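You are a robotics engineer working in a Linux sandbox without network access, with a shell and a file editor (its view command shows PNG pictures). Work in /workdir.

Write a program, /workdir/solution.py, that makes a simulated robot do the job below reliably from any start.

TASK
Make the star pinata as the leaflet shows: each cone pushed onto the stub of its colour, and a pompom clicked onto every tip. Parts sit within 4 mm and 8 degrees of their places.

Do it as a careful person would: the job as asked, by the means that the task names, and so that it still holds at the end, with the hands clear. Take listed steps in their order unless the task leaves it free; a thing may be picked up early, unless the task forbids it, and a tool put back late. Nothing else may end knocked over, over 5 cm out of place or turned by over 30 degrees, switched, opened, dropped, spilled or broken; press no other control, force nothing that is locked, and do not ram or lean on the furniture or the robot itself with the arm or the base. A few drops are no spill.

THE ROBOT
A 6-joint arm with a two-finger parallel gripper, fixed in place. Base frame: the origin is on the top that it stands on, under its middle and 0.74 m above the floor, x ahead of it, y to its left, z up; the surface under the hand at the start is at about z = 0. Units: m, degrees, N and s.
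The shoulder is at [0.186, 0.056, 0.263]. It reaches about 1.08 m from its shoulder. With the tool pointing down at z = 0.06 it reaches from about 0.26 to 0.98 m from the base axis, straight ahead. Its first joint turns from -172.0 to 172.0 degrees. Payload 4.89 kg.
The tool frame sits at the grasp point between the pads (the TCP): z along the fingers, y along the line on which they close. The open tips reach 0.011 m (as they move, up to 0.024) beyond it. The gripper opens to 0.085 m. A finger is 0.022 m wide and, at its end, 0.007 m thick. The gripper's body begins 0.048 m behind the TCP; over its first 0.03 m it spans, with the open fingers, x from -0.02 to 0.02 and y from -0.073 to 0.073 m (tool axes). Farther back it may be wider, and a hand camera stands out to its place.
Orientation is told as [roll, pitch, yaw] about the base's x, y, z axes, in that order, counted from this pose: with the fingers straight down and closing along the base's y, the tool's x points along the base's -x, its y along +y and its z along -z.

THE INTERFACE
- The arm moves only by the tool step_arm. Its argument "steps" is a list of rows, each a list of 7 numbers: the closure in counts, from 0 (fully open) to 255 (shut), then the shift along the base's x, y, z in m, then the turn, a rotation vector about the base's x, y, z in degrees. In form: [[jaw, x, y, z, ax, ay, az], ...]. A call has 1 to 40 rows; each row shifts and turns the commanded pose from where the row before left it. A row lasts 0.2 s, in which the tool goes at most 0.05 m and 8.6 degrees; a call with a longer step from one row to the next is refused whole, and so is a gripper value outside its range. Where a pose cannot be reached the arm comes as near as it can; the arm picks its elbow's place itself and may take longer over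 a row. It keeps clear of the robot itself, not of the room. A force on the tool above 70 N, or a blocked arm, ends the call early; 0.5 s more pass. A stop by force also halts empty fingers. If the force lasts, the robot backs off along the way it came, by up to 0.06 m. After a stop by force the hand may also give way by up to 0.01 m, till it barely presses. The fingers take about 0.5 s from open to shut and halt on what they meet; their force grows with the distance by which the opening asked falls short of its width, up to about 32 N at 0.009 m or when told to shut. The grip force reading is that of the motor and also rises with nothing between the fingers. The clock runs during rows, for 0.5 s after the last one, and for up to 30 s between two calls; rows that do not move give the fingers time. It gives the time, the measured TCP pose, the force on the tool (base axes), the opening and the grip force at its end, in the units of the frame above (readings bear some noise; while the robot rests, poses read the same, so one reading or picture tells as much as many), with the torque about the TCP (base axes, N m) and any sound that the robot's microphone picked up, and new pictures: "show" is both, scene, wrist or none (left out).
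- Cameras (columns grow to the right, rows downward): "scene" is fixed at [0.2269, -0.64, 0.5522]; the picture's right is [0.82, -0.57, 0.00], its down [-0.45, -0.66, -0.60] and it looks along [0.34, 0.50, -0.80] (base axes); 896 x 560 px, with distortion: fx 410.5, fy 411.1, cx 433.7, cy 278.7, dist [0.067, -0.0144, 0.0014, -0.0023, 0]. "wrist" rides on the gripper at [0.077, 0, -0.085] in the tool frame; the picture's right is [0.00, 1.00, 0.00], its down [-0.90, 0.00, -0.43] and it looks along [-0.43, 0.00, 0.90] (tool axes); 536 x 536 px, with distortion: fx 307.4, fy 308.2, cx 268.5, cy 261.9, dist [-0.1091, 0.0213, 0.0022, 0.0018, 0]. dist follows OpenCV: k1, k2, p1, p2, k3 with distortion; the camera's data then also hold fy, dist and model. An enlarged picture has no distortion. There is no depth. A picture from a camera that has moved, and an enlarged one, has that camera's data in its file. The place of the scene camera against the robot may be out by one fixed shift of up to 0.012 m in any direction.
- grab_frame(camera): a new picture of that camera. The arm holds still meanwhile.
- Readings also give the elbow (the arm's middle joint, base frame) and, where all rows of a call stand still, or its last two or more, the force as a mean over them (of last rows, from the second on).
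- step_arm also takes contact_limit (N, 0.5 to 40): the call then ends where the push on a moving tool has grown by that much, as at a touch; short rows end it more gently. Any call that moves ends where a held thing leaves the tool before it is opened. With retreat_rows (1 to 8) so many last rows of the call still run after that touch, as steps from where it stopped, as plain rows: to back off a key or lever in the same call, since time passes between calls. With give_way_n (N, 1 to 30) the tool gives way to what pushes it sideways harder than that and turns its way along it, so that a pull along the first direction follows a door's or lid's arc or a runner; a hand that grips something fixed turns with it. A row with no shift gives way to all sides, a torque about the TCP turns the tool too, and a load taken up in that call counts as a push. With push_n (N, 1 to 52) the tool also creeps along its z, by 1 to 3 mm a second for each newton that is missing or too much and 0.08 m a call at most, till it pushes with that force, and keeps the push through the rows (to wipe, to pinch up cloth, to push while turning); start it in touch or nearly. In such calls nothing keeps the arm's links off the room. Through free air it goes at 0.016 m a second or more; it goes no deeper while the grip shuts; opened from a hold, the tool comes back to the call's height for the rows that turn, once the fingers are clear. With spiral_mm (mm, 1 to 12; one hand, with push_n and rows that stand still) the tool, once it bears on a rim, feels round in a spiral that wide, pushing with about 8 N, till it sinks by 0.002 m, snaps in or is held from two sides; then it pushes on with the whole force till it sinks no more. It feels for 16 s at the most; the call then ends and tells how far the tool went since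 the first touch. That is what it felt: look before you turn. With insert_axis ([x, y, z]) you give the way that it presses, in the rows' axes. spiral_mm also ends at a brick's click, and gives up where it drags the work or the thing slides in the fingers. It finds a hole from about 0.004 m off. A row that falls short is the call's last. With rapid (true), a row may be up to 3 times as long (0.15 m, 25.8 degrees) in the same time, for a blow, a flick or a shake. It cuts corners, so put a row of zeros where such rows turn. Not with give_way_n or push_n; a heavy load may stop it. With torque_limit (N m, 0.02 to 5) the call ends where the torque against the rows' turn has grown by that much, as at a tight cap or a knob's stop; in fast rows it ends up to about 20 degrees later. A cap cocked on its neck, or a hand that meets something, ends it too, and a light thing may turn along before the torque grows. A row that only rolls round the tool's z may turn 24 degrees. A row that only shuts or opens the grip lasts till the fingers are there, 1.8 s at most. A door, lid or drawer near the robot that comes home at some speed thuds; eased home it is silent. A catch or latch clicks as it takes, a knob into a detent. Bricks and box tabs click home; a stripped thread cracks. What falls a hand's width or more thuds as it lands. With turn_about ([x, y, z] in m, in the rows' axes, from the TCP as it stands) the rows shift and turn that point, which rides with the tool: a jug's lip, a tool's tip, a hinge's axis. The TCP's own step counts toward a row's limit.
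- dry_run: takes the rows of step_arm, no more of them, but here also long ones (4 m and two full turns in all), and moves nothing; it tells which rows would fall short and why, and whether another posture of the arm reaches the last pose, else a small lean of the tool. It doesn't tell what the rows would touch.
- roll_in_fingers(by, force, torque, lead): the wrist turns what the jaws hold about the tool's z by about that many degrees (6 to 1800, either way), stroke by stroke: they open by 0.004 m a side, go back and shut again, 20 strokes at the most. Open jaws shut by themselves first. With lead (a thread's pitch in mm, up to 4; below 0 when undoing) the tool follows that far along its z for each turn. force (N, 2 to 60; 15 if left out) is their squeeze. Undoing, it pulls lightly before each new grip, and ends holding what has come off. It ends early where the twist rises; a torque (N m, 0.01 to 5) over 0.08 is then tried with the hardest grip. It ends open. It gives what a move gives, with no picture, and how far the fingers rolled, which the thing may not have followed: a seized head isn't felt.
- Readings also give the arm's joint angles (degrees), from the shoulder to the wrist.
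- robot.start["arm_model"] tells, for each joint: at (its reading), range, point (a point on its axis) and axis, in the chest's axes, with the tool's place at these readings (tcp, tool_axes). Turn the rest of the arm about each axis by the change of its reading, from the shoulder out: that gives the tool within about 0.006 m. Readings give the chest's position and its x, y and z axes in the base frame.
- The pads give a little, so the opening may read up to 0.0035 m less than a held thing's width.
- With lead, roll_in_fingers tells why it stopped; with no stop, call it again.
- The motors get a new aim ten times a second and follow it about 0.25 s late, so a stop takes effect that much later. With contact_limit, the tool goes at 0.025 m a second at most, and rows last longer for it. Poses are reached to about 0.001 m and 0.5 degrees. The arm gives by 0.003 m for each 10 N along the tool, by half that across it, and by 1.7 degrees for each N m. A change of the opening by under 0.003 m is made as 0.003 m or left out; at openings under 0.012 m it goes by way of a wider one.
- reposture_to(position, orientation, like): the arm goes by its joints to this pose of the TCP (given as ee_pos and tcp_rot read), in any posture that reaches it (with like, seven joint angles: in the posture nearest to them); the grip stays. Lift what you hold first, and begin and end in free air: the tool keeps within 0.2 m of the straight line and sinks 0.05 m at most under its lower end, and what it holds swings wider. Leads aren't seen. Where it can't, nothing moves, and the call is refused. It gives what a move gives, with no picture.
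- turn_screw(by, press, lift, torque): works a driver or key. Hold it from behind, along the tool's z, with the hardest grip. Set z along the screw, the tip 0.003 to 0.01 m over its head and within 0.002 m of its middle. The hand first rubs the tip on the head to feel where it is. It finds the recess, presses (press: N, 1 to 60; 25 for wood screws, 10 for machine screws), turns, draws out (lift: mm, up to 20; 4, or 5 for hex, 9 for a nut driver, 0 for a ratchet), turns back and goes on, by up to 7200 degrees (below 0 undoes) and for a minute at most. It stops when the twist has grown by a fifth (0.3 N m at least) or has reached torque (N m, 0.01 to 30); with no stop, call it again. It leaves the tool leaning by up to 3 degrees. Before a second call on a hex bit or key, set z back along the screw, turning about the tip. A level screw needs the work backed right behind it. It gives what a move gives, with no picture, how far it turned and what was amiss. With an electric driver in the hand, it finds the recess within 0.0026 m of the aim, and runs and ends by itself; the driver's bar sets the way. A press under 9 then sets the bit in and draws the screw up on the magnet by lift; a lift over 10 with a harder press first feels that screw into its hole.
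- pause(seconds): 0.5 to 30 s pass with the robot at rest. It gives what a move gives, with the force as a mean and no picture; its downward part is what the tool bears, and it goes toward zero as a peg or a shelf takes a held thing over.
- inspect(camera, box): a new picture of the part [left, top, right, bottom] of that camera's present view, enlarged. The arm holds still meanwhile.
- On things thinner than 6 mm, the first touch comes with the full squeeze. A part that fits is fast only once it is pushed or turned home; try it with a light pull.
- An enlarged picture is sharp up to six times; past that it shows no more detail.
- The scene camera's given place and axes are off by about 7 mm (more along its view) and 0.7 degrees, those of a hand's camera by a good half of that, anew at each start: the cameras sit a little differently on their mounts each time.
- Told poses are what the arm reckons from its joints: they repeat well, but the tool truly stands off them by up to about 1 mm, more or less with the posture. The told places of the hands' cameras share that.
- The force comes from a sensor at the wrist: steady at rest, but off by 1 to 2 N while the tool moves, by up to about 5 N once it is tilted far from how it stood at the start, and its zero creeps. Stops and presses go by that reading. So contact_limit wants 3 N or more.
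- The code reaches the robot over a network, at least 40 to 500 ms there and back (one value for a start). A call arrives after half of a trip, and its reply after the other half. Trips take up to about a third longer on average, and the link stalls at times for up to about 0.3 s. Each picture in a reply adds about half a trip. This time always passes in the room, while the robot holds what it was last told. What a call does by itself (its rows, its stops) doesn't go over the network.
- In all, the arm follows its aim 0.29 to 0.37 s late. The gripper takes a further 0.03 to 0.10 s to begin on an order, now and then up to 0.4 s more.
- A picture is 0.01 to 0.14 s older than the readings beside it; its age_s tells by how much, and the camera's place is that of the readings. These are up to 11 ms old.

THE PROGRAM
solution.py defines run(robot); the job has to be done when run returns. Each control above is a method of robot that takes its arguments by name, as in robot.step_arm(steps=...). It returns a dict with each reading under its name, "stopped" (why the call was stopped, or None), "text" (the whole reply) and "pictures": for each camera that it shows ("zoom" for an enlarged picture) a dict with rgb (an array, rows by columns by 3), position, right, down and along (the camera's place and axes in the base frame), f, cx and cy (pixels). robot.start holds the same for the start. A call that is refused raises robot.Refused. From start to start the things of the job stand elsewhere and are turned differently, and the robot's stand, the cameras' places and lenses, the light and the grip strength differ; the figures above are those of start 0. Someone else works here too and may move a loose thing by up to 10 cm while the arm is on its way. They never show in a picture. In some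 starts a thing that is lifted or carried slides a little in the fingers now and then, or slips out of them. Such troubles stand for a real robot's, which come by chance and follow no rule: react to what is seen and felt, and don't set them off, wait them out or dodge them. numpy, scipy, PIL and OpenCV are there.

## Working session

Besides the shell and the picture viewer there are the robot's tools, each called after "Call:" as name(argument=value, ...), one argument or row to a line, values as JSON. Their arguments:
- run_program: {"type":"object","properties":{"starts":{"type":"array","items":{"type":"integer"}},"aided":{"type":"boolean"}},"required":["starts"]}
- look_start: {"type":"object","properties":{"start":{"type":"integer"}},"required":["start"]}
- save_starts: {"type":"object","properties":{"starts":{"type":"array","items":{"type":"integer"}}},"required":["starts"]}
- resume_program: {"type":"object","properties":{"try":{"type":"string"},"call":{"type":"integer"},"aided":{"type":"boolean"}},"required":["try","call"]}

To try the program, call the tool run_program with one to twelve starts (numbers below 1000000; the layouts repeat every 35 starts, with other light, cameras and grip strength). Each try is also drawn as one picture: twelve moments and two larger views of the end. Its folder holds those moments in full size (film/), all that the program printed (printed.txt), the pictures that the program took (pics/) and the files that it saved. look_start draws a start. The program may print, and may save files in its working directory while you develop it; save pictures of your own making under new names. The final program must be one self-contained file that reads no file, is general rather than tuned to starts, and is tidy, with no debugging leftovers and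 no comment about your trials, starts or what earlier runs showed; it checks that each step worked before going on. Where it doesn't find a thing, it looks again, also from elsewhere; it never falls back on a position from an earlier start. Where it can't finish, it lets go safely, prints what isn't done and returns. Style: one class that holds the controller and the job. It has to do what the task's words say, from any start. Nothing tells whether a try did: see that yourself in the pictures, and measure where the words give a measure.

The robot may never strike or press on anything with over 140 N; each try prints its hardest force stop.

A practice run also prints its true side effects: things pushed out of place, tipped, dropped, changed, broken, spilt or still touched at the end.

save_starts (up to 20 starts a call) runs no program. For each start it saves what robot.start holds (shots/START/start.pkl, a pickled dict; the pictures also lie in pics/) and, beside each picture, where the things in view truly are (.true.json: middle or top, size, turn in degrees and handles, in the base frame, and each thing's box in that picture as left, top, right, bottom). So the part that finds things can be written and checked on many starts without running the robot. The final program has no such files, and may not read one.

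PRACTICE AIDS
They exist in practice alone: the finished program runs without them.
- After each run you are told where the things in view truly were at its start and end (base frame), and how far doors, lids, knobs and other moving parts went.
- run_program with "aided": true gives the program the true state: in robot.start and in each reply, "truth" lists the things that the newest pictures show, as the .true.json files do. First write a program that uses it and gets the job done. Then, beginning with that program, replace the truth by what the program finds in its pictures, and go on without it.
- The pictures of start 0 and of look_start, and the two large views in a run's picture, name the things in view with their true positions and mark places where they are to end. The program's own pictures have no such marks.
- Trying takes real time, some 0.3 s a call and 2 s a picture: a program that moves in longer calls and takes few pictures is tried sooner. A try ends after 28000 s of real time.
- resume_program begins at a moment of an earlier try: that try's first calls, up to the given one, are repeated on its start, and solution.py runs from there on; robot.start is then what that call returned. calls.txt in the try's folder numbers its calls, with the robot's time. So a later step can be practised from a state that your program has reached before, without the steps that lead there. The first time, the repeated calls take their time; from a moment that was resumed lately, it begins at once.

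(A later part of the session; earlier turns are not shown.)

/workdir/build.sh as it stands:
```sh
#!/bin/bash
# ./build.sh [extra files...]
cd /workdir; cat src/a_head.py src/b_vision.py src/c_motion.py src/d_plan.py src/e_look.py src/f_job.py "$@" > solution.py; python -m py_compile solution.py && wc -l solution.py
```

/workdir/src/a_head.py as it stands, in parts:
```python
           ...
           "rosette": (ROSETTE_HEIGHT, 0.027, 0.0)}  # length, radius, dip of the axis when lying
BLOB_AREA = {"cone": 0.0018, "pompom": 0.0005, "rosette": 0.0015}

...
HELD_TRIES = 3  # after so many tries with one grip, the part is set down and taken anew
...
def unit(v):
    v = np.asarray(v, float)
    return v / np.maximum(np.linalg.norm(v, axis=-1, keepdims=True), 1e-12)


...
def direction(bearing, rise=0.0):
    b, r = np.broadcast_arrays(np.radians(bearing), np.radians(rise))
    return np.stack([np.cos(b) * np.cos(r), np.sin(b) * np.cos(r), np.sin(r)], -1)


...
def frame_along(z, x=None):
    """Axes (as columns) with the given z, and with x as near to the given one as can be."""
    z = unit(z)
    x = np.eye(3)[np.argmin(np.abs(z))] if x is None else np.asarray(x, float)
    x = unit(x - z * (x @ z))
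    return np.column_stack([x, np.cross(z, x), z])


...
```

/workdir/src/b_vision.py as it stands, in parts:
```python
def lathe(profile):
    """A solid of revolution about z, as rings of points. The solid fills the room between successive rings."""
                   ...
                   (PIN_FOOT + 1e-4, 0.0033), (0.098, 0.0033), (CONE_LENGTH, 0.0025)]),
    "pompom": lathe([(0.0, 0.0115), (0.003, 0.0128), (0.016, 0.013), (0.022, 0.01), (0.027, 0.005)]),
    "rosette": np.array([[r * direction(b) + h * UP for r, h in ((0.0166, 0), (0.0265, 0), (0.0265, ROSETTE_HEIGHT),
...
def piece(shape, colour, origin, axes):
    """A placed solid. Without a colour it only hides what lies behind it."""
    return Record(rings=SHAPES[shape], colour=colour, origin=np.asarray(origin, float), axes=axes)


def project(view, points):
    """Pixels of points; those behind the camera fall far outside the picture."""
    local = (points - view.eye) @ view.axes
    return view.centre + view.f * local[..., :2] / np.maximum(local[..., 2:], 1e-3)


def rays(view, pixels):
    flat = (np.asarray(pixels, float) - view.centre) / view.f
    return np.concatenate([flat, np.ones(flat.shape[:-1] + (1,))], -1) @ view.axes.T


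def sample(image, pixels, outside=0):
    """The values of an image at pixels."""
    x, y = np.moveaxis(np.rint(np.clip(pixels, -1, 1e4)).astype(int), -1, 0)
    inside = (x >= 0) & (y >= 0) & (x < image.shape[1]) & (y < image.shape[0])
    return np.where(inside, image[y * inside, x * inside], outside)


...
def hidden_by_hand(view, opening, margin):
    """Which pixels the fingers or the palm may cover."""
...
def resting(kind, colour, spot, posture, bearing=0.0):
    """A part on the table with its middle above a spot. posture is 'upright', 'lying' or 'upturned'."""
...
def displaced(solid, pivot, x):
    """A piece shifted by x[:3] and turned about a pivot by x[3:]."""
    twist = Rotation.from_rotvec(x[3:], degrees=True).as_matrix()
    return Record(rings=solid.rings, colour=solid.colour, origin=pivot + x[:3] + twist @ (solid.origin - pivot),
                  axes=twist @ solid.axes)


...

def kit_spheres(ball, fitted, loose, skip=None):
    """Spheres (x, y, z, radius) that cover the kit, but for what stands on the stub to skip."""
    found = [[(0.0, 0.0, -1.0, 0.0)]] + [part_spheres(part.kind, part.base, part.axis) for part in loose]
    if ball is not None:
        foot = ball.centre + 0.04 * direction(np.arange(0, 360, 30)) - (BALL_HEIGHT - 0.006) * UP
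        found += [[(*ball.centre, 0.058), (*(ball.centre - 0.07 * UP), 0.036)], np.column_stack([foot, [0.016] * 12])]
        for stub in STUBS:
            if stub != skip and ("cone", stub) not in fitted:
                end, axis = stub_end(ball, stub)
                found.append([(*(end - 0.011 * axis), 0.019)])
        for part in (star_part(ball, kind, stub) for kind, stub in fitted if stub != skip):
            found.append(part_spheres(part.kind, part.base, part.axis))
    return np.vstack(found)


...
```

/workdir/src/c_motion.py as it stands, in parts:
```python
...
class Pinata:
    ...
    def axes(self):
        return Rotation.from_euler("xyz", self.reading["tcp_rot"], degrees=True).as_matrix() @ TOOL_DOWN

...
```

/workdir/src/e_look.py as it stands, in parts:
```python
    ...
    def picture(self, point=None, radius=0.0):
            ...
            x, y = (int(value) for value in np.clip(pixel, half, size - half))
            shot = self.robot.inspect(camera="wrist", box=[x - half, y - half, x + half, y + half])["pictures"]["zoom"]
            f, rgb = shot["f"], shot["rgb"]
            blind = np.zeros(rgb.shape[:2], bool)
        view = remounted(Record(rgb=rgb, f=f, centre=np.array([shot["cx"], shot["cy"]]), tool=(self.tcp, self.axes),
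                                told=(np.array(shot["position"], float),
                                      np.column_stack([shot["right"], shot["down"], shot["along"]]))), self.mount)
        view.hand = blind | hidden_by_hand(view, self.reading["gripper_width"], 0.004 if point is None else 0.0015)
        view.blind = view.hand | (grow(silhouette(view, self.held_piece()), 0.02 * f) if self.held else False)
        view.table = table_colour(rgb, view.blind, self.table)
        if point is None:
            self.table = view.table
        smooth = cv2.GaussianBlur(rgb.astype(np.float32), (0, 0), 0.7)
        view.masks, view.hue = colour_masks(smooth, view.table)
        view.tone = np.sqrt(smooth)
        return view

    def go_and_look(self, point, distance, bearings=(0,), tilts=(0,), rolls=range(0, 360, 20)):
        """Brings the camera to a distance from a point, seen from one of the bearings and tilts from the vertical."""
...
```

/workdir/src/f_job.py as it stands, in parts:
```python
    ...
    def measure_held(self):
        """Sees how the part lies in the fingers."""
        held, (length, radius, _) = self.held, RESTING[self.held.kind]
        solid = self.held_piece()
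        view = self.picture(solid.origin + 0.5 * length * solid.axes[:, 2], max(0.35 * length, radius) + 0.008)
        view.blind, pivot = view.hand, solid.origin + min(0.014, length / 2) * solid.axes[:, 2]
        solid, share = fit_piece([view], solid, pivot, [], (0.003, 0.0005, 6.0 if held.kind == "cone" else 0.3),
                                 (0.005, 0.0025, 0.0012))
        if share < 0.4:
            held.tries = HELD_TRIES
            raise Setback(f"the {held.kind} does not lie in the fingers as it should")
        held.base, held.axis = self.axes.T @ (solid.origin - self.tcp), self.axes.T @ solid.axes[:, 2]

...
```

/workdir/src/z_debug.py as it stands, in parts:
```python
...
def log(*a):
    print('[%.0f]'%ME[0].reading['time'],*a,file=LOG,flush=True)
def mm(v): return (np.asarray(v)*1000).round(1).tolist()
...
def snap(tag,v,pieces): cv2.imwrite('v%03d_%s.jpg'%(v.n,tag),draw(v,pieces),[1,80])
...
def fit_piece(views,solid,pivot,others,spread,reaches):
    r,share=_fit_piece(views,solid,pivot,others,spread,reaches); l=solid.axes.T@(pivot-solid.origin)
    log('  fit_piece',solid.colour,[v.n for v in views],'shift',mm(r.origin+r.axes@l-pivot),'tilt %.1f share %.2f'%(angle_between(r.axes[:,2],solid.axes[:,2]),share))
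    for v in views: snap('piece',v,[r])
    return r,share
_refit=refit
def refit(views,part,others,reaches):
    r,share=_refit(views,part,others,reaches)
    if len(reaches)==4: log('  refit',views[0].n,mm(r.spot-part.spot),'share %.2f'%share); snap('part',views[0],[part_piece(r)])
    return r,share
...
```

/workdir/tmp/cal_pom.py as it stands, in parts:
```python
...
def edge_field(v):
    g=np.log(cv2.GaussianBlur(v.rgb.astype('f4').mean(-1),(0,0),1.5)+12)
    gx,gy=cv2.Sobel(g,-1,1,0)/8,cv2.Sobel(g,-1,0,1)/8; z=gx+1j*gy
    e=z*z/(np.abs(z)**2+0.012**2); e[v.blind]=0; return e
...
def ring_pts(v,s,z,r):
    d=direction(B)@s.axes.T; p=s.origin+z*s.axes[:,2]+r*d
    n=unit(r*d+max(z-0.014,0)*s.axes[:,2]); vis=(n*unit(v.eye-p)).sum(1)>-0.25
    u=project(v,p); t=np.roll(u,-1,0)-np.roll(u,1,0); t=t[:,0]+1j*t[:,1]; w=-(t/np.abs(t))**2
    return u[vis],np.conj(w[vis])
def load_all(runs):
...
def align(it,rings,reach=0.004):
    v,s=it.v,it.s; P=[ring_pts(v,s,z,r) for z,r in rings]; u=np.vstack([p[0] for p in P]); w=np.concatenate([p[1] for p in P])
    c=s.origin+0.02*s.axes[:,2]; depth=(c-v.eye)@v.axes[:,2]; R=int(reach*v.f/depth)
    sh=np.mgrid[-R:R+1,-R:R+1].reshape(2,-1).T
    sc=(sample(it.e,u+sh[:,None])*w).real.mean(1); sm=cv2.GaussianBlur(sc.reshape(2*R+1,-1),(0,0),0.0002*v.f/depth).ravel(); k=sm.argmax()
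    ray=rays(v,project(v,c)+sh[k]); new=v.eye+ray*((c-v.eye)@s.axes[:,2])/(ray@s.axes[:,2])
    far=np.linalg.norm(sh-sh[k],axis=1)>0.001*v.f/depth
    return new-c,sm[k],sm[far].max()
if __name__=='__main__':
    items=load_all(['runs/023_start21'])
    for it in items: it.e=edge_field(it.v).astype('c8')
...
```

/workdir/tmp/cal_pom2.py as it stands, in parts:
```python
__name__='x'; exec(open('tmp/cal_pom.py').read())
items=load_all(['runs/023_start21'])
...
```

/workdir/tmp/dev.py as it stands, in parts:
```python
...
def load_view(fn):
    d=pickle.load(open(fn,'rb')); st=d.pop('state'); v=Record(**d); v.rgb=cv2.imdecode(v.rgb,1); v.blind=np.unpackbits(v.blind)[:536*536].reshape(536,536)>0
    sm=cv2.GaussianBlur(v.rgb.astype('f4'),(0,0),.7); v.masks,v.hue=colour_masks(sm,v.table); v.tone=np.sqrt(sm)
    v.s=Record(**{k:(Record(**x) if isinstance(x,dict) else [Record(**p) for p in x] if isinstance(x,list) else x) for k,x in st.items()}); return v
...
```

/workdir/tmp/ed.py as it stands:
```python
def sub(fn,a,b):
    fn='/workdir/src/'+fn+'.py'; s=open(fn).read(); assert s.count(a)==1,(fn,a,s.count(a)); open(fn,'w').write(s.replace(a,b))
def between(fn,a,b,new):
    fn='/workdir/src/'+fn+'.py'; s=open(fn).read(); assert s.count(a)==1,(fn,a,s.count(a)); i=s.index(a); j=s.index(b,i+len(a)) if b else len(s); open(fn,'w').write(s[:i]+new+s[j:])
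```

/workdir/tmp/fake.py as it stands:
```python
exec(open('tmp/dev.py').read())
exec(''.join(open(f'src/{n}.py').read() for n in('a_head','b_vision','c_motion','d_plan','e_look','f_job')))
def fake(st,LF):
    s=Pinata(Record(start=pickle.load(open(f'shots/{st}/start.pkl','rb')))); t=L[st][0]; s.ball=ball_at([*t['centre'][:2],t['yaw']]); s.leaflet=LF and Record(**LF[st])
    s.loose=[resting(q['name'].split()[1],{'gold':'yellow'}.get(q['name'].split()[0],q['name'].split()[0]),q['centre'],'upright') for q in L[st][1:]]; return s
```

View /workdir/tmp/a.png

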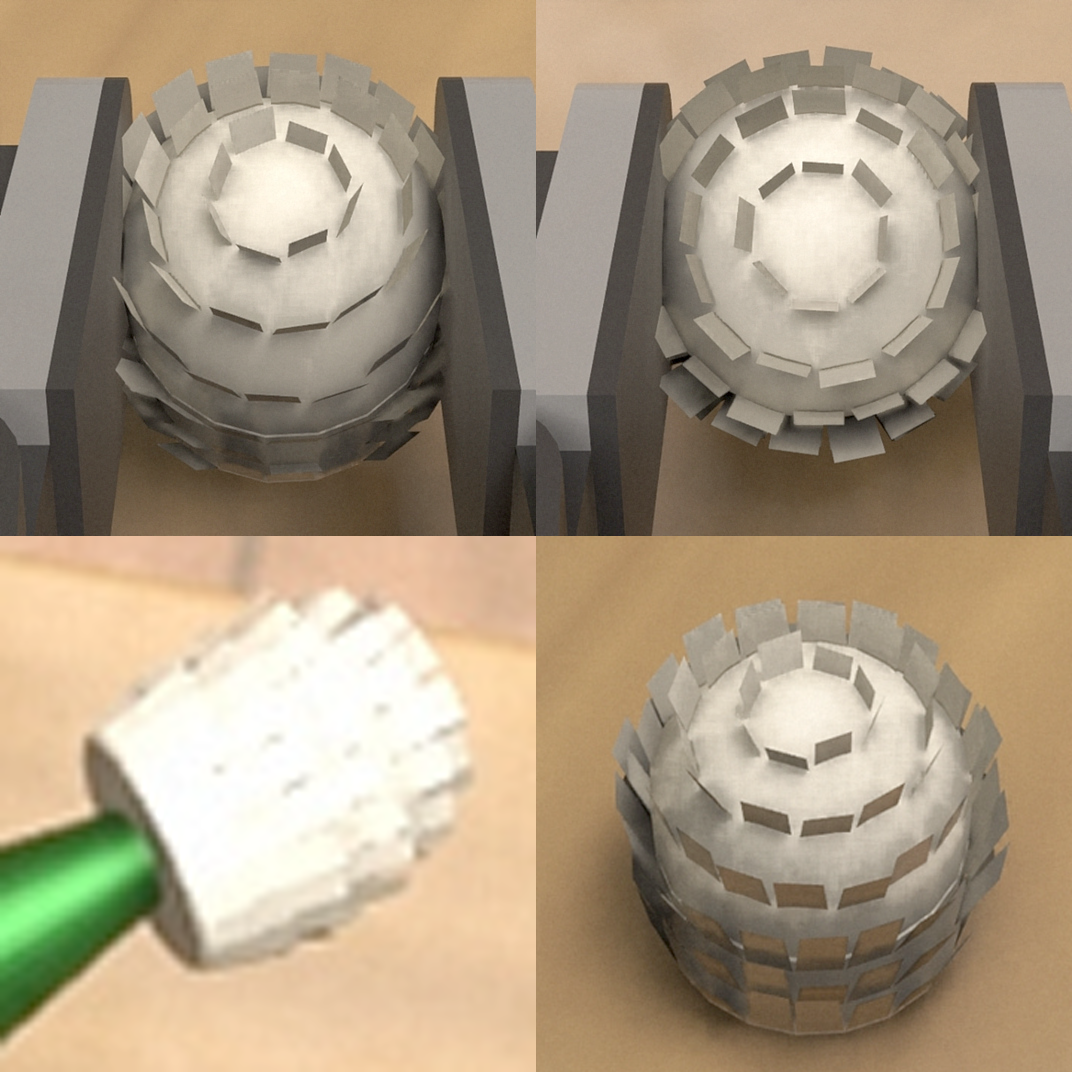

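```bash
cd /workdir && cat > tmp/cal_pom3.py <<'E'
__name__='x'; exec(open('tmp/cal_pom.py').read())
items=load_all(['runs/023_start21'])
for it in items:
    e=edge_field(it.v).astype('c8'); depth=np.linalg.norm(it.s.origin+0.02*it.s.axes[:,2]-it.v.eye); sg=0.00012*it.v.f/depth
    it.e=cv2.GaussianBlur(e.real,(0,0),sg)+1j*cv2.GaussianBlur(e.imag,(0,0),sg); it.o=it.s.origin.copy()
rings=np.array([(25.3,4.1),(22.9,8.1),(18.5,11.1),(28,4.9),(26,9.3),(22.5,12.6),(18,14.2)])/1e3
for rep in range(4):
    S=[]
    for it in items:
        d,sc,sc2=align(it,rings,0.005 if rep==0 else 0.002); it.s.origin=it.s.origin+d; S.append((sc,sc2))
    print(np.mean(S,0).round(3),(rings*1e3).round(1).tolist())
    for k in range(len(rings)):
        C=[rings[k]+(dz,dr) for dz in (-.001,-.0005,0,.0005,.001) for dr in (-.0002,-.0001,0,.0001,.0002)]
        sc=[np.mean([(lambda u,w:(sample(it.e,u)*w).real.mean())(*ring_pts(it.v,it.s,*c)) for it in items]) for c in C]; rings[k]=C[np.argmax(sc)]; 
        if rep==3: print(round(max(sc),2),end=' ')
print()
for it in items:
    v=it.v; tcp,ax=v.tool; T=[np.array(t['centre']) for t in v.truth if 'pompom' in t['name']]; c=it.s.origin+0.013*it.s.axes[:,2]; t=min(T,key=lambda t:np.linalg.norm(t-c))
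    A=frame_along(it.s.axes[:,2],ax[:,1]); b=(it.s.origin-tcp)@A*1e3
    print('\n' if it.tag=='pick' else '|',v.n,b[:2].round(1) if it.tag=='held' else '','e',((c-t)@A*1e3)[:2].round(1),end=' ')
E
python tmp/cal_pom3.py
```

```text
[0.266 0.246] [[25.3, 4.1], [22.9, 8.1], [18.5, 11.1], [28.0, 4.9], [26.0, 9.3], [22.5, 12.6], [18.0, 14.2]]
[0.275 0.247] [[24.8, 4.0], [22.9, 8.2], [18.5, 11.0], [28.5, 4.8], [26.5, 9.2], [23.5, 12.6], [19.0, 14.1]]
[0.283 0.248] [[24.8, 4.0], [22.9, 8.3], [17.5, 11.2], [28.0, 4.8], [27.0, 9.2], [23.5, 12.8], [19.0, 14.2]]
[0.295 0.247] [[24.8, 4.1], [22.9, 8.4], [17.0, 11.4], [28.0, 4.7], [28.0, 9.3], [23.0, 13.0], [19.0, 14.3]]
0.39 0.45 0.34 0.33 0.29 0.23 0.23 

 114  e [-0.  -0.7] | 115 [ 0.1 10.3] e [ 0.3 -1. ] | 118 [0.  9.8] e [ 0.3 -1.7] 
 124  e [ 0.2 -0.2] | 125 [ 0.7 11.1] e [ 0.7 -0.3] | 128 [-0.5 11.2] e [-0.6 -0.4] 
 134  e [-0.8 -1.2] | 135 [-0.3 10.1] e [ 0.1 -0.7] | 138 [-0.1 10.3] e [-0.1  0.1] 
 142  e [-0.3 -0.8] | 143 [-0.7  9.6] e [-0.3 -0.4] 
 147  e [-0.6 -0.6] | 148 [-0.5  8.8] e [ 0.  -1.3] 
 153  e [-1.  -0.8] | 154 [-0.3  8.6] e [-0.3 -1.6] | 157 [-0.2  9. ] e [0.2 0.1] 
 162  e [-0.1 -0.5] | 163 [0.2 9.3] e [ 0.2 -1. ] | 166 [ 0.3 10.3] e [0.3 0.9] 
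 174  e [0.4 0.1] | 175 [ 0.4 11.7] e [ 0.6 -0.6] | 178 [ 0.4 12.6] e [0.4 0.6] | 183 [ 0.7 12.3] e [0.1 0.5] 
 189  e [ 0.  -1.2] | 190 [-0.2 10. ] e [ 0.  -0.9] 
 194  e [ 0.6 -0.7] | 195 [ 0.2 10.4] e [-0. -1.] | 198 [ 1.7 11.2] e [1.2 0.6] 
 204  e [-0.4 -0.7] | 205 [-0.2  9.6] e [-0.1 -1.3] | 208 [0.6 9.4] e [ 0.8 -0.4] | 213 [0.8 9.9] e [ 0.9 -0.1] 
 219  e [-0.5 -0.5] | 220 [-0.4  9.8] e [-0.3 -0.6] | 223 [-0.   9.9] e [ 0.1 -0.4] 
 227  e [ 1.5 -0.9] | 228 [ 0.6 10.3] e [ 0.7 -0.8] | 231 [ 0.4 10.4] e [ 0.3 -0.5] | 236 [ 0.3 10.5] e [0.6 0. ] 
 241  e [ 1.1 -0.6] | 242 [0.6 9.3] e [0.6 0.4] | 245 [-0.2  9.1] e [-0.3 -1. ] | 250 [0.5 9. ] e [ 0.2 -0.1] 
 255  e [0.8 0.1] | 256 [0.7 8.9] e [ 0.8 -0.3] | 259 [-0.3  8.8] e [0.  0.2] 
```

```bash
cd /workdir && python - <<'E'
exec(open('/workdir/tmp/ed.py').read())
sub('b_vision','lathe([(0.0, 0.0115), (0.003, 0.0128), (0.016, 0.013), (0.022, 0.01), (0.027, 0.005)])','lathe([(0.0, 0.012), (0.01, 0.0133), (0.019, 0.014), (0.023, 0.0128), (0.0275, 0.009), (0.028, 0.004)])')
sub('a_head','''BLOB_AREA = {''','''FLAP_RINGS = np.array([(0.0248, 0.0041), (0.0229, 0.0084), (0.017, 0.0114), (0.028, 0.0047), (0.028, 0.0093),
                       (0.023, 0.013), (0.019, 0.0143)])  # height and radius of the edges of a pompom's flaps
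BLOB_AREA = {''')
sub('b_vision','''def kit_spheres(''','''def centre_pompom(view, solid, reach):
    """A pompom shifted across its axis to where a close picture shows its rings of flaps, and how clear they are.

    It mirrors its surroundings, so this goes by the direction of edges alone."""
    axis = solid.axes[:, 2]
    middle = solid.origin + 0.02 * axis
    pixel = (middle - view.eye) @ view.axes[:, 2] / view.f
    grey = np.log(cv2.GaussianBlur(view.rgb.astype(np.float32).mean(-1), (0, 0), 1.5) + 12)
    slope = (cv2.Sobel(grey, -1, 1, 0) + 1j * cv2.Sobel(grey, -1, 0, 1)) / 8
    edges = np.where(view.blind, 0, slope ** 2 / (np.abs(slope) ** 2 + 0.012 ** 2))
    heights, radii = FLAP_RINGS.T[..., None, None]
    spokes = radii * direction(np.arange(0, 360, 3)) @ solid.axes.T
    points = solid.origin + heights * axis + spokes
    facing = (unit(spokes + (heights - 0.014) * axis) * unit(view.eye - points)).sum(-1) > -0.25
    places = project(view, points)
    tangents = unit(np.roll(places, 1, 1) - np.roll(places, -1, 1)) @ (1, 1j)
    rings = np.zeros(grey.shape, complex)
    np.add.at(rings, tuple(np.clip(np.rint(places[facing]).astype(int), 0, len(grey) - 1).T[::-1]), -tangents[facing] ** 2)
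    match = np.fft.ifft2(np.fft.fft2(edges) * np.fft.fft2(rings).conj()).real / facing.sum()
    span = int(reach / pixel)
    match = cv2.GaussianBlur(np.roll(match, (span, span), (0, 1)), (0, 0), 0.00025 / pixel)[:2 * span + 1, :2 * span + 1]
    ray = rays(view, project(view, middle) + np.array(np.unravel_index(match.argmax(), match.shape))[::-1] - span)
    shift = view.eye + ray * ((middle - view.eye) @ axis) / (ray @ axis) - middle
    return displaced(solid, middle, np.append(shift, np.zeros(3))), match.max()


def kit_spheres(''')
E
cat > tmp/t_pom.py <<'E'
__name__='x'; exec(open('tmp/cal_pom.py').read())
items=load_all(['runs/023_start21'])
for it in items:
    v=it.v; tcp,ax=v.tool; t0=time.time()
    if it.tag=='pick':
        p,sh=refit([v],resting('pompom','white',it.s.origin,'upright'),[],(0.008,0.004,0.002,0.0015)); it.s.origin=p.base
    else: v.blind=hidden_by_hand(v,v.s.width,0.0015)
    s,sc=centre_pompom(v,it.s,0.005)
    T=[np.array(t['centre']) for t in v.truth if 'pompom' in t['name']]; c=s.origin+0.013*s.axes[:,2]; t=min(T,key=lambda t:np.linalg.norm(t-c))
    A=frame_along(s.axes[:,2],ax[:,1]); b=(s.origin-tcp)@A*1e3
    print('\n' if it.tag=='pick' else '|',v.n,b[:2].round(1) if it.tag=='held' else ('%.2f'%sh,((s.origin-it.s.origin)@A*1e3)[:2].round(1).tolist()),'%.2f'%sc,'e',((c-t)@A*1e3)[:2].round(1),end=' ')
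print(time.time()-t0)
for n in (116,117,126,127,136,137,181): 
    v=load_view(f'runs/023_start21/v{n}.pkl'); s=piece('pompom','white',v.eye+rays(v,(268,268))*0.11,frame_along(-v.axes[:,2])); print('%.2f'%centre_pompom(v,s,.005)[1],end=' ')
E
python tmp/t_pom.py
```

```text
 114 ('0.80', [0.3, 0.3]) 0.37 e [ 0.  -0.7] | 115 [-0.  10.3] 0.23 e [ 0.2 -1.1] | 118 [0.  9.8] 0.26 e [ 0.4 -1.8] 
 124 ('0.81', [-0.6, 0.5]) 0.37 e [ 0.2 -0.3] | 125 [ 0.7 11.1] 0.25 e [ 0.7 -0.3] | 128 [-0.7 11.2] 0.22 e [-0.8 -0.5] 
 134 ('0.79', [0.2, -0.2]) 0.38 e [-0.8 -1.2] | 135 [-0.3 10.1] 0.27 e [ 0.1 -0.7] | 138 [-0.2 10.2] 0.22 e [-0.2 -0. ] 
 142 ('0.76', [-0.0, 0.0]) 0.37 e [-0.3 -0.9] | 143 [-0.6  9.5] 0.26 e [-0.2 -0.4] 
 147 ('0.69', [0.1, 0.1]) 0.36 e [-0.7 -0.6] | 148 [-0.4  8.8] 0.25 e [ 0.2 -1.3] 
 153 ('0.71', [-0.0, 0.0]) 0.35 e [-1.  -0.9] | 154 [-0.3  8.6] 0.25 e [-0.3 -1.6] | 157 [-0.4  9. ] 0.19 e [ 0. -0.] 
 162 ('0.86', [0.2, -0.0]) 0.37 e [-0.2 -0.5] | 163 [-0.   9.4] 0.24 e [-0.1 -0.9] | 166 [-0.3 10. ] 0.20 e [-0.3  0.6] 
 174 ('0.78', [-0.1, -0.1]) 0.37 e [0.5 0.1] | 175 [ 0.4 11.6] 0.28 e [ 0.6 -0.7] | 178 [ 0.4 12.6] 0.21 e [0.4 0.6] | 183 [ 0.7 12.3] 0.21 e [0.1 0.5] 
 189 ('0.77', [0.6, -0.1]) 0.40 e [ 0.  -1.1] | 190 [-0.2 10. ] 0.27 e [ 0.  -0.9] 
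 194 ('0.79', [-0.0, 0.3]) 0.36 e [ 0.6 -0.7] | 195 [ 0.2 10.3] 0.23 e [-0. -1.] | 198 [ 0.8 10.7] 0.18 e [0.3 0.1] 
 204 ('0.79', [0.1, 0.4]) 0.36 e [-0.4 -0.7] | 205 [-0.2  9.5] 0.26 e [-0.2 -1.4] | 208 [0.5 9.2] 0.19 e [ 0.7 -0.6] | 213 [0.7 9.7] 0.18 e [ 0.8 -0.3] 
 219 ('0.79', [0.2, -0.2]) 0.39 e [-0.6 -0.6] | 220 [-0.4  9.8] 0.28 e [-0.3 -0.6] | 223 [0.1 9.6] 0.22 e [ 0.2 -0.6] 
 227 ('0.87', [0.2, -0.2]) 0.37 e [ 1.4 -0.8] | 228 [ 0.5 10.4] 0.24 e [ 0.6 -0.8] | 231 [ 0.5 10.4] 0.22 e [ 0.4 -0.5] | 236 [ 0.3 10.5] 0.23 e [0.6 0. ] 
 241 ('0.77', [-0.3, -0.2]) 0.36 e [ 0.9 -0.5] | 242 [0.6 9.4] 0.23 e [0.6 0.5] | 245 [-0.2  9. ] 0.22 e [-0.3 -1.1] | 250 [0.4 8.8] 0.21 e [ 0.1 -0.3] 
 255 ('0.80', [-0.3, 0.1]) 0.36 e [0.8 0.1] | 256 [0.7 9. ] 0.22 e [ 0.9 -0.2] | 259 [-0.2  8.7] 0.20 e [0.1 0.1] 0.051805973052978516
0.12 0.06 0.09 0.08 0.03 0.04 0.03 
```

```bash
cd /workdir && python - <<'E'
exec(open('/workdir/tmp/ed.py').read())
between('f_job','        view.blind, pivot = view.hand,','            held.tries = HELD_TRIES','''        view.blind = view.hand
        if held.kind == "pompom":
            solid, clearness = centre_pompom(view, solid, 0.005)
            seen = clearness > 0.13
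        else:
            solid, share = fit_piece([view], solid, solid.origin + min(0.014, length / 2) * solid.axes[:, 2], [],
                                     (0.003, 0.0005, 6.0 if held.kind == "cone" else 0.3), (0.005, 0.0025, 0.0012))
            seen = share > 0.4
        if not seen:
''')
sub('z_debug','_refit=refit\n','''_centre=centre_pompom
def centre_pompom(v,solid,reach):
    r,c=_centre(v,solid,reach); log('  rings',v.n,mm((r.origin-solid.origin)@frame_along(r.axes[:,2],v.tool[1][:,1])[:,:2]),'%.2f'%c); snap('piece',v,[r]); return r,c
_refit=refit
''')
E
./build.sh src/z_debug.py
```

```text
1651 solution.py
```

Call:
run_program(
  starts=[0,1,2,3,4,6],
  aided=true,
)

```text
start 0: the program ran to its end; ended at 1601 s after 1114 calls; force stops 0; side effects: none; picture: runs/024_start0/film.png
truly, at the start (base frame, m): pinata ball middle [0.53, -0.23, 0.092], turned -163.0 degrees; red cone middle [0.776, -0.393, 0.05], turned 167.0 degrees; yellow cone middle [0.365, -0.447, 0.05], turned 172.0 degrees; blue cone middle [0.57, -0.399, 0.05], turned 97.0 degrees; orange cone middle [0.456, -0.373, 0.05], turned -93.0 degrees; green cone middle [0.825, -0.214, 0.05], turned -24.0 degrees; purple cone middle [0.245, -0.533, 0.05], turned 176.0 degrees; pink cone middle [0.729, -0.214, 0.05], turned 102.0 degrees; gold rosette middle [0.569, -0.532, 0.005], turned 81.0 degrees; white pompom middle [0.141, -0.428, 0.013], turned 30.0 degrees; white pompom middle [0.384, -0.379, 0.013], turned 104.0 degrees; white pompom middle [0.498, -0.433, 0.013], turned 177.0 degrees; white pompom middle [0.901, -0.326, 0.013], turned 157.0 degrees; white pompom middle [0.852, -0.499, 0.013], turned -122.0 degrees; white pompom middle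 [0.934, -0.463, 0.013], turned -138.0 degrees; white pompom middle [0.951, -0.326, 0.013], turned 26.0 degrees
truly, at the end (base frame, m): pinata ball middle [0.614, -0.312, 0.092], turned 179.0 degrees; red cone middle [0.509, -0.311, 0.117], turned -79.0 degrees; yellow cone middle [0.561, -0.403, 0.117], turned -26.0 degrees; blue cone middle [0.666, -0.404, 0.117], turned -139.0 degrees; orange cone middle [0.719, -0.314, 0.118], turned -93.0 degrees; green cone middle [0.668, -0.222, 0.117], turned -33.0 degrees; purple cone middle [0.563, -0.221, 0.117], turned -164.0 degrees; pink cone middle [0.615, -0.312, 0.213], turned 64.0 degrees; gold rosette middle [0.615, -0.312, 0.159], turned 154.0 degrees; white pompom middle [0.691, -0.449, 0.123], turned -151.0 degrees; white pompom middle [0.537, -0.176, 0.124], turned 86.0 degrees; white pompom middle [0.615, -0.312, 0.264], turned -171.0 degrees; white pompom middle [0.695, -0.178, 0.125], turned 161.0 degrees; white pompom middle [0.458, -0.31, 0.123], turned 69.0 degrees; white pompom middle [0.771, -0.315, 0.125], turned -100.0 degrees; white pompom middle [0.535, -0.447, 0.123], turned 164.0 degrees
fitted 15 clicked 7 setbacks 10 pics 206 cpu 114

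start 1: the program ran to its end; ended at 1860 s after 1277 calls; force stops 0; side effects: none; picture: runs/024_start1/film.png
truly, at the start (base frame, m): pinata ball middle [0.523, -0.483, 0.092], turned -45.0 degrees; red cone middle [0.352, -0.493, 0.05], turned -86.0 degrees; yellow cone middle [0.474, -0.956, 0.05], turned -42.0 degrees; blue cone middle [0.398, -0.244, 0.05], turned -155.0 degrees; orange cone middle [0.337, -0.79, 0.05], turned -107.0 degrees; green cone middle [0.371, -0.37, 0.05], turned 115.0 degrees; purple cone middle [0.282, -0.699, 0.05], turned 20.0 degrees; pink cone middle [0.546, -0.253, 0.05], turned 125.0 degrees; gold rosette middle [0.486, -0.732, 0.005], turned 118.0 degrees; white pompom middle [0.477, -0.826, 0.013], turned 72.0 degrees; white pompom middle [0.563, -0.705, 0.013], turned 123.0 degrees; white pompom middle [0.406, -0.782, 0.013], turned -70.0 degrees; white pompom middle [0.446, -0.114, 0.013], turned -86.0 degrees; white pompom middle [0.306, -0.416, 0.013], turned 51.0 degrees; white pompom middle [0.245, -0.328, 0.013], turned -117.0 degrees; white pompom middle [0.373, -0.147, 0.013], turned -51.0 degrees
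truly, at the end (base frame, m): pinata ball middle [0.497, -0.46, 0.092], turned -18.0 degrees; red cone middle [0.597, -0.491, 0.117], turned -122.0 degrees; yellow cone middle [0.574, -0.389, 0.117], turned 115.0 degrees; blue cone middle [0.475, -0.357, 0.117], turned -152.0 degrees; orange cone middle [0.398, -0.429, 0.119], turned -116.0 degrees; green cone middle [0.42, -0.532, 0.117], turned -43.0 degrees; purple cone middle [0.518, -0.563, 0.117], turned 146.0 degrees; pink cone middle [0.497, -0.46, 0.213], turned 165.0 degrees; gold rosette middle [0.497, -0.46, 0.159], turned 126.0 degrees; white pompom middle [0.497, -0.46, 0.264], turned 82.0 degrees; white pompom middle [0.382, -0.567, 0.123], turned -43.0 degrees; white pompom middle [0.282, -0.548, 0.012], turned 76.0 degrees; white pompom middle [0.612, -0.354, 0.124], turned -61.0 degrees; white pompom middle [0.466, -0.307, 0.123], turned 30.0 degrees; white pompom middle [0.528, -0.614, 0.123], turned 48.0 degrees; white pompom middle [0.647, -0.506, 0.124], turned -111.0 degrees
Not finished, as the pompom does not lie in the fingers as it should. Not done: pompom on orange
fitted 14 clicked 6 setbacks 12 pics 219 cpu 44

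start 2: the program ran to its end; ended at 1614 s after 1017 calls; force stops 0; side effects: none; picture: runs/024_start2/film.png
truly, at the start (base frame, m): pinata ball middle [0.583, 0.071, 0.092], turned 58.0 degrees; red cone middle [0.718, 0.171, 0.05], turned -123.0 degrees; yellow cone middle [0.382, -0.009, 0.05], turned 56.0 degrees; blue cone middle [0.739, 0.295, 0.05], turned 66.0 degrees; orange cone middle [0.581, -0.11, 0.05], turned -130.0 degrees; green cone middle [0.536, 0.198, 0.05], turned 45.0 degrees; purple cone middle [0.306, -0.335, 0.05], turned -61.0 degrees; pink cone middle [0.8, 0.381, 0.05], turned 5.0 degrees; gold rosette middle [0.467, -0.057, 0.005], turned -72.0 degrees; white pompom middle [0.57, -0.192, 0.013], turned 73.0 degrees; white pompom middle [0.314, -0.157, 0.013], turned -61.0 degrees; white pompom middle [0.519, -0.145, 0.013], turned -177.0 degrees; white pompom middle [0.736, 0.006, 0.013], turned 165.0 degrees; white pompom middle [0.854, 0.253, 0.013], turned -151.0 degrees; white pompom middle [0.979, 0.192, 0.013], turned 85.0 degrees; white pompom middle [0.658, 0.335, 0.013], turned 114.0 degrees
truly, at the end (base frame, m): pinata ball middle [0.591, 0.074, 0.092], turned 60.0 degrees; red cone middle [0.644, 0.164, 0.117], turned 154.0 degrees; yellow cone middle [0.539, 0.165, 0.117], turned -135.0 degrees; blue cone middle [0.486, 0.074, 0.117], turned 97.0 degrees; orange cone middle [0.538, -0.018, 0.117], turned -34.0 degrees; green cone middle [0.643, -0.018, 0.117], turned 37.0 degrees; purple cone middle [0.696, 0.074, 0.117], turned 90.0 degrees; pink cone middle [0.591, 0.074, 0.213], turned -15.0 degrees; gold rosette middle [0.591, 0.074, 0.159], turned -61.0 degrees; white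 pompom middle [0.668, -0.062, 0.125], turned -135.0 degrees; white pompom middle [0.512, -0.062, 0.123], turned 116.0 degrees; white pompom middle [0.671, 0.209, 0.124], turned 151.0 degrees; white pompom middle [0.591, 0.074, 0.264], turned 166.0 degrees; white pompom middle [0.435, 0.075, 0.124], turned -131.0 degrees; white pompom middle [0.515, 0.211, 0.124], turned -167.0 degrees; white pompom middle [0.748, 0.075, 0.124], turned -97.0 degrees
fitted 15 clicked 7 setbacks 0 pics 173 cpu 36

start 3: the program ran to its end; ended at 1236 s after 900 calls; force stops 0; side effects: none; picture: runs/024_start3/film.png
truly, at the start (base frame, m): pinata ball middle [0.675, -0.062, 0.092], turned 27.0 degrees; red cone middle [0.53, 0.085, 0.05], turned 155.0 degrees; yellow cone middle [1.015, -0.421, 0.05], turned 90.0 degrees; blue cone middle [0.593, -0.179, 0.05], turned -63.0 degrees; orange cone middle [0.505, -0.213, 0.05], turned -53.0 degrees; green cone middle [0.497, -0.112, 0.05], turned -122.0 degrees; purple cone middle [0.87, -0.445, 0.05], turned -118.0 degrees; pink cone middle [0.404, 0.11, 0.05], turned 152.0 degrees; gold rosette middle [0.911, -0.219, 0.005], turned 0.0 degrees; white pompom middle [0.628, -0.236, 0.013], turned 142.0 degrees; white pompom middle [0.794, -0.217, 0.013], turned 128.0 degrees; white pompom middle [0.831, -0.092, 0.013], turned 174.0 degrees; white pompom middle [0.513, 0.271, 0.013], turned -79.0 degrees; white pompom middle [0.35, -0.135, 0.013], turned -44.0 degrees; white pompom middle [0.449, 0.254, 0.013], turned -34.0 degrees; white pompom middle [0.342, 0.146, 0.013], turned 50.0 degrees
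truly, at the end (base frame, m): pinata ball middle [0.673, -0.063, 0.092], turned 29.0 degrees; red cone middle [0.765, -0.013, 0.117], turned -66.0 degrees; yellow cone middle [0.676, 0.042, 0.117], turned 178.0 degrees; blue cone middle [0.582, -0.009, 0.117], turned -44.0 degrees; orange cone middle [0.581, -0.114, 0.117], turned -77.0 degrees; green cone middle [0.671, -0.169, 0.117], turned -177.0 degrees; purple cone middle [0.763, -0.117, 0.117], turned -75.0 degrees; pink cone middle [0.673, -0.063, 0.213], turned 105.0 degrees; gold rosette middle [0.673, -0.063, 0.159], turned -4.0 degrees; white pompom middle [0.536, -0.139, 0.124], turned -93.0 degrees; white pompom middle [0.808, -0.142, 0.123], turned 54.0 degrees; white pompom middle [0.811, 0.011, 0.123], turned 114.0 degrees; white pompom middle [0.67, -0.22, 0.123], turned -178.0 degrees; white pompom middle [0.538, 0.017, 0.123], turned -119.0 degrees; white pompom middle [0.673, -0.063, 0.264], turned -72.0 degrees; white pompom middle [0.678, 0.094, 0.123], turned -149.0 degrees
fitted 15 clicked 7 setbacks 1 pics 154 cpu 36

start 4: the program ran to its end; ended at 1463 s after 1049 calls; force stops 0; side effects: none; picture: runs/024_start4/film.png
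truly, at the start (base frame, m): pinata ball middle [0.338, -0.456, 0.092], turned 3.0 degrees; red cone middle [0.473, -0.533, 0.05], turned 146.0 degrees; yellow cone middle [0.341, -0.717, 0.05], turned -121.0 degrees; blue cone middle [0.401, -0.307, 0.05], turned 18.0 degrees; orange cone middle [0.431, -0.765, 0.05], turned -61.0 degrees; green cone middle [0.486, -0.259, 0.05], turned -109.0 degrees; purple cone middle [0.325, -0.921, 0.05], turned -100.0 degrees; pink cone middle [0.515, -0.344, 0.05], turned 5.0 degrees; gold rosette middle [0.178, -0.731, 0.005], turned -89.0 degrees; white pompom middle [0.295, -0.596, 0.013], turned -174.0 degrees; white pompom middle [0.517, -0.606, 0.013], turned -109.0 degrees; white pompom middle [0.414, -0.594, 0.013], turned -65.0 degrees; white pompom middle [0.513, -0.201, 0.013], turned -56.0 degrees; white pompom middle [0.571, -0.295, 0.013], turned 72.0 degrees; white pompom middle [0.217, -0.34, 0.013], turned 128.0 degrees; white pompom middle [0.183, -0.518, 0.013], turned 84.0 degrees
truly, at the end (base frame, m): pinata ball middle [0.379, -0.453, 0.092], turned 1.0 degrees; red cone middle [0.484, -0.451, 0.117], turned -85.0 degrees; yellow cone middle [0.429, -0.36, 0.117], turned -48.0 degrees; blue cone middle [0.326, -0.362, 0.117], turned -145.0 degrees; orange cone middle [0.273, -0.454, 0.117], turned 92.0 degrees; green cone middle [0.328, -0.545, 0.117], turned -45.0 degrees; purple cone middle [0.433, -0.543, 0.117], turned 15.0 degrees; pink cone middle [0.378, -0.452, 0.213], turned -17.0 degrees; gold rosette middle [0.378, -0.452, 0.159], turned -70.0 degrees; white pompom middle [0.3, -0.317, 0.123], turned -135.0 degrees; white pompom middle [0.378, -0.452, 0.264], turned -120.0 degrees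; white pompom middle [0.461, -0.586, 0.123], turned -150.0 degrees; white pompom middle [0.453, -0.315, 0.124], turned -140.0 degrees; white pompom middle [0.304, -0.591, 0.123], turned 156.0 degrees; white pompom middle [0.222, -0.454, 0.124], turned -88.0 degrees; white pompom middle [0.535, -0.45, 0.123], turned -65.0 degrees
fitted 15 clicked 7 setbacks 7 pics 185 cpu 46

start 6: the program ran to its end; ended at 1453 s after 1017 calls; force stops 0; side effects: none; picture: runs/024_start6/film.png
truly, at the start (base frame, m): pinata ball middle [0.452, -0.23, 0.092], turned 69.0 degrees; yellow cone middle [0.512, -0.372, 0.05], turned -45.0 degrees; blue cone middle [0.648, -0.278, 0.05], turned 85.0 degrees; orange cone middle [0.23, -0.287, 0.05], turned -118.0 degrees; green cone middle [0.821, -0.36, 0.05], turned 127.0 degrees; purple cone middle [0.334, -0.414, 0.05], turned 98.0 degrees; pink cone middle [1.021, -0.33, 0.05], turned 81.0 degrees; gold rosette middle [0.232, -0.387, 0.005], turned 139.0 degrees; white pompom middle [0.105, -0.501, 0.013], turned 33.0 degrees; white pompom middle [0.313, -0.152, 0.013], turned 8.0 degrees; white pompom middle [0.577, -0.465, 0.013], turned -154.0 degrees; white pompom middle [0.682, -0.456, 0.013], turned 108.0 degrees; white pompom middle [0.846, -0.439, 0.013], turned -49.0 degrees; white pompom middle [0.934, -0.257, 0.013], turned -99.0 degrees; white pompom middle [0.633, -0.389, 0.013], turned -174.0 degrees
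truly, at the end (base frame, m): pinata ball middle [0.43, -0.292, 0.092], turned 49.0 degrees; red cone middle [0.498, -0.211, 0.117], turned 136.0 degrees; yellow cone middle [0.394, -0.192, 0.117], turned -99.0 degrees; blue cone middle [0.326, -0.271, 0.117], turned 69.0 degrees; orange cone middle [0.362, -0.372, 0.117], turned -30.0 degrees; green cone middle [0.465, -0.391, 0.117], turned -165.0 degrees; purple cone middle [0.533, -0.312, 0.117], turned 32.0 degrees; pink cone middle [0.429, -0.291, 0.213], turned 112.0 degrees; gold rosette middle [0.429, -0.291, 0.159], turned 168.0 degrees; white pompom middle [0.376, -0.144, 0.124], turned 19.0 degrees; white pompom middle [0.276, -0.261, 0.124], turned -93.0 degrees; white pompom middle [0.482, -0.44, 0.123], turned 77.0 degrees; white pompom middle [0.583, -0.323, 0.124], turned 74.0 degrees; white pompom middle [0.531, -0.172, 0.123], turned -36.0 degrees; white pompom middle [0.429, -0.291, 0.264], turned -140.0 degrees; white pompom middle [0.329, -0.412, 0.123], turned -39.0 degrees
fitted 15 clicked 7 setbacks 3 pics 177 cpu 49
```

```bash
cd /workdir; cat > tmp/sb.sh <<'E'
#!/bin/bash
# setbacks of runs
for r in "$@"; do echo "== $r"; grep "SETBACK\|STRUCK\|CUT\|move_ball ->" $r/log.txt | sed "s/'g:[0-9]*', //g; s/'advance:[0-9]*', //g; s/'make:[0-9]*', //; s/SETBACK //; s/'wrist_force.*grip_force: [0-9.]*', //" | cut -c1-150; done
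E
chmod +x tmp/sb.sh; tmp/sb.sh runs/024_*
```

```text
== runs/024_start0
[61] there is no free way for the arm ['survey:1149', 'go_and_look:1090', 'travel:951']
[131] there is no free way for the arm ['survey:1149', 'go_and_look:1090', 'travel:951']
[241] move_ball -> (True, [610.2, -289.9], 177)
[245] move_ball -> (False, [610.1, -290.8], 177)
[321] move_ball -> (False, [610.3, -290.7], 177)
[395] the cone does not go on ['fetch:1527', 'fit:1375']
[412] the cone has turned in the fingers ['fit:1361']
[472] move_ball -> (False, [611.3, -291.5], 177)
[553] move_ball -> (False, [610.8, -290.9], 177)
[727] move_ball -> (True, [611.6, -311.0], 177)
[818] no rosette can be reached ['fetch:1521', 'choose:1484']
[835] no rosette can be reached ['fetch:1521', 'choose:1484']
[1490] there is no spot to set the pompom down ['fetch:1525', 'set_down:1291']
[1497] there is no room for the hand ['fit:1357', 'best_way:1004']
[1501] there is no room for the hand ['fit:1357', 'best_way:1004']
[1506] there is no room for the hand ['fit:1357', 'best_way:1004']
== runs/024_start1
[108] move_ball -> (True, [503.6, -462.3], 335)
[174] the cone does not go on ['fetch:1527', 'fit:1375']
[492] move_ball -> (True, [504.0, -462.6], 344)
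[769] the ball is not where it was ['fetch:1527', 'fit:1358', 'measure_seat:1332']
[1499] STRUCK OFF {('pompom', 'orange')}
[1523] the pompom does not lie in the fingers as it should ['fetch:1522', 'pick:1245', 'measure_held:1268']
[1554] the pompom does not lie in the fingers as it should ['fetch:1522', 'pick:1245', 'measure_held:1268']
[1560] CUT stopped in row 16: the force on the tool changed by as much as was asked; the commanded pose now lies on the row's line, as far along as th
[1586] the pompom does not lie in the fingers as it should ['fetch:1522', 'pick:1245', 'measure_held:1268']
[1625] the pompom does not lie in the fingers as it should ['fetch:1522', 'pick:1245', 'measure_held:1268']
[1666] the pompom does not lie in the fingers as it should ['fetch:1522', 'pick:1245', 'measure_held:1268']
[1706] the fingers have missed the pompom ['fetch:1522', 'pick:1237']
[1741] the pompom does not lie in the fingers as it should ['fetch:1522', 'pick:1245', 'measure_held:1268']
[1779] the pompom does not lie in the fingers as it should ['fetch:1522', 'pick:1245', 'measure_held:1268']
[1817] the fingers have missed the pompom ['fetch:1522', 'pick:1237']
[1852] the pompom does not lie in the fingers as it should ['fetch:1522', 'pick:1245', 'measure_held:1268']
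== runs/024_start2
[1020] CUT stopped in row 16: the force on the tool changed by as much as was asked; the commanded pose now lies on the row's line, as far along as th
== runs/024_start3
[632] the ball is not where it was ['fetch:1527', 'fit:1358', 'measure_seat:1332']
== runs/024_start4
[100] move_ball -> (True, [376.8, -455.5], 3)
[165] the cone does not go on ['fetch:1527', 'fit:1375']
[300] the cone does not go on ['fetch:1527', 'fit:1375']
[317] the cone has turned in the fingers ['fit:1361']
[1341] there is no spot to set the pompom down ['fetch:1525', 'set_down:1291']
[1349] there is no room for the hand ['fit:1357', 'best_way:1004']
[1353] there is no room for the hand ['fit:1357', 'best_way:1004']
[1357] there is no room for the hand ['fit:1357', 'best_way:1004']
== runs/024_start6
[110] move_ball -> (True, [431.1, -290.5], 49)
[245] the cone does not go on ['fetch:1527', 'fit:1375']
[752] the ball is not where it was ['fetch:1527', 'fit:1358', 'measure_seat:1332']
[781] the ball is not where it was ['fit:1358', 'measure_seat:1332']
[1358] CUT stopped in row 16: the force on the tool changed by as much as was asked; the commanded pose now lies on the row's line, as far along as th
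```

```bash
cd /workdir && awk -F'[][]' '$2>=1440 && $2<=1530' runs/024_start1/log.txt | cut -c1-330; echo; grep -h -B3 "SETBACK the cone does not" runs/024_*/log.txt | grep -v SETBACK | cut -c1-420; grep -h -B1 "SETBACK the ball is not" runs/024_*/log.txt | grep fit_piece
```

```text
[1462]   slide 6.8/11.0 end(h,v) [1.4, 0.3] 0(0.2,0.2):0.1(1.1,0.1) 1(0.0,-0.5):0.5(0.9,0.5) 3(1.3,-0.5):0.7(0.7,-0.7) 4(0.2,-0.5):0.4(1.2,-0.4) 7(1.7,0.6):4.5(0.9,1.4) 7(1.4,0.3):3.6(0.8,0.9)
[1489]   slide 8.7/11.0 end(h,v) [-0.5, 0.9] 7(0.0,0.4):1.5(-0.6,0.7) 8(-0.0,0.3):4.2(0.3,1.8) 8(-0.1,0.3):0.5(0.3,0.9) 9(-0.5,0.9):4.9(0.3,1.3)
[1490] heard thud
[1492] ---- call 1033 fitted 15 clicked 6
[1499] look_at_ball -> (165, [497.9, -458.9], 342.4, 0)
[1499] STRUCK OFF {('pompom', 'orange')}
[1499] survey [('pompom', 'white')]
[1508] pick ('pompom', 'white', 'upright', [342.5, -408.0], 52)
[1517]   refit 168 [0.2, -3.1] share 0.48
[1523]   rings 169 [-2.1, 0.8] 0.07
[1523] SETBACK the pompom does not lie in the fingers as it should ['fetch:1522', 'g:1609', 'pick:1245', 'measure_held:1268']
[1523] ---- call 1053 fitted 14 clicked 6
[1523] set_down ()

[357]   fit_piece red [45, 46] shift [-1.0, -0.0, 1.2] tilt 0.4 share 0.72
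[358]   fit_piece red [47] shift [-1.0, -1.2, -3.5] tilt 2.0 share 0.86
[392]   slide 12.2/20.0 end(h,v) [0.2, -2.1] 2(0.0,-0.6):1.6(-0.1,-1.2) 3(-0.2,0.4):1.4(0.2,-2.3) 4(0.2,-0.5):4.1(0.0,-0.6) 4(0.2,-0.5):3.9(0.1,-0.7) 5(-0.2,-1.9):1.4(1.0,-1.7) 5(0.6,-1.0):1.5(-0.2,-2.0) 7(0.6,-1.6):-0.1(1.1,0.7) 8(0.2,-1.6):1.2(0.9,-1.6) 11(0.9,-2.3):2.8(-1.9,0.8) 12(0.4,-2.1):3.7(-0.0,-0.7) 12(0.2,-2.1):3.8(-0.3,-0.7)
--
[142]   fit_piece red [25, 26] shift [-0.2, 0.2, 0.8] tilt 0.1 share 0.66
[144]   fit_piece red [27] shift [0.5, -0.1, -1.4] tilt 1.9 share 0.75
[172]   slide 2.5/20.0 end(h,v) [0.1, -1.2] 1(-0.0,-0.3):2.9(-0.0,-0.9) 2(0.2,0.0):2.5(0.4,-1.1) 1(0.2,-0.5):1.8(0.1,-1.5) 2(0.3,-0.3):3.0(0.4,-0.7) 2(0.2,-0.3):2.6(0.1,-1.1) 2(0.1,-1.2):2.5(-0.1,-0.9)
--
[139]   fit_piece red [25, 26] shift [0.6, 0.0, 0.7] tilt 0.2 share 0.85
[141]   fit_piece red [27] shift [0.4, 0.3, -2.3] tilt 2.5 share 0.84
[163]   slide 2.4/20.0 end(h,v) [-0.9, -1.8] 1(-0.3,-0.2):2.7(-0.7,-1.6) 1(-0.4,-0.2):2.4(-1.1,-1.3) 1(-0.4,-0.5):0.2(-0.9,-1.0) 1(-0.9,-0.4):2.4(-0.3,-1.1) 2(-0.1,-1.4):1.0(-1.5,-0.2) 2(-0.9,-1.8):2.4(-0.1,-1.8) 2(-0.9,-1.8):2.4(0.2,-1.6)
--
[258]   fit_piece green [38, 39] shift [-0.6, -0.8, 0.7] tilt 0.3 share 0.83
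[259]   fit_piece green [40] shift [-0.3, -0.1, -0.4] tilt 0.2 share 0.98
[297]   slide 13.9/20.0 end(h,v) [0.0, -1.2] 1(-0.4,-0.4):-0.4(-0.1,-1.6) 2(0.1,0.1):-0.6(-0.3,-1.3) 3(-0.3,-0.6):-0.2(1.6,-0.4) 5(0.5,-0.8):-0.3(-0.7,-1.3) 6(0.1,-1.2):0.3(0.9,0.8) 11(0.0,-1.0):0.2(-1.0,-1.2) 11(0.3,-1.2):-0.1(-0.7,0.8) 13(0.3,-1.2):2.0(-0.8,-0.0) 13(0.2,-1.1):4.3(-0.6,-0.2) 13(0.2,-1.2):3.2(0.7,0.1) 13(0.0,-1.2):1.1(1.9,1.2) 14(-0.1,-1.2):3.2(0.5,0.4) 14(-0.0,-1.1):2.8(0.6,0.4) 14(0.0,-1.2):2.3(-1.
--
[221]   fit_piece red [33, 34] shift [-0.3, 0.8, 0.7] tilt 0.4 share 0.83
[222]   fit_piece red [35] shift [0.3, 0.8, -3.6] tilt 2.3 share 0.92
[243]   slide 0.6/20.0 end(h,v) [-0.0, 1.0] 0(0.1,0.5):2.1(-0.6,0.1) 0(-0.1,0.4):5.3(0.4,2.0) 0(-0.2,0.3):4.8(-0.0,1.8) 1(0.2,0.4):3.2(-1.1,-0.4) 1(0.3,0.5):3.1(-1.0,-0.3) 1(-0.0,1.0):3.6(-0.1,-0.5)
[769]   fit_piece pink [89, 90] shift [-2.6, -2.0, -1.8] tilt 0.1 share 0.38
[632]   fit_piece pink [78, 79] shift [-0.7, -1.0, 0.4] tilt 0.3 share 0.50
[752]   fit_piece pink [86, 87] shift [-0.6, 1.0, 0.4] tilt 0.1 share 0.24
[781]   fit_piece pink [94, 95] shift [-0.1, -0.0, 0.9] tilt 0.2 share 0.44
```

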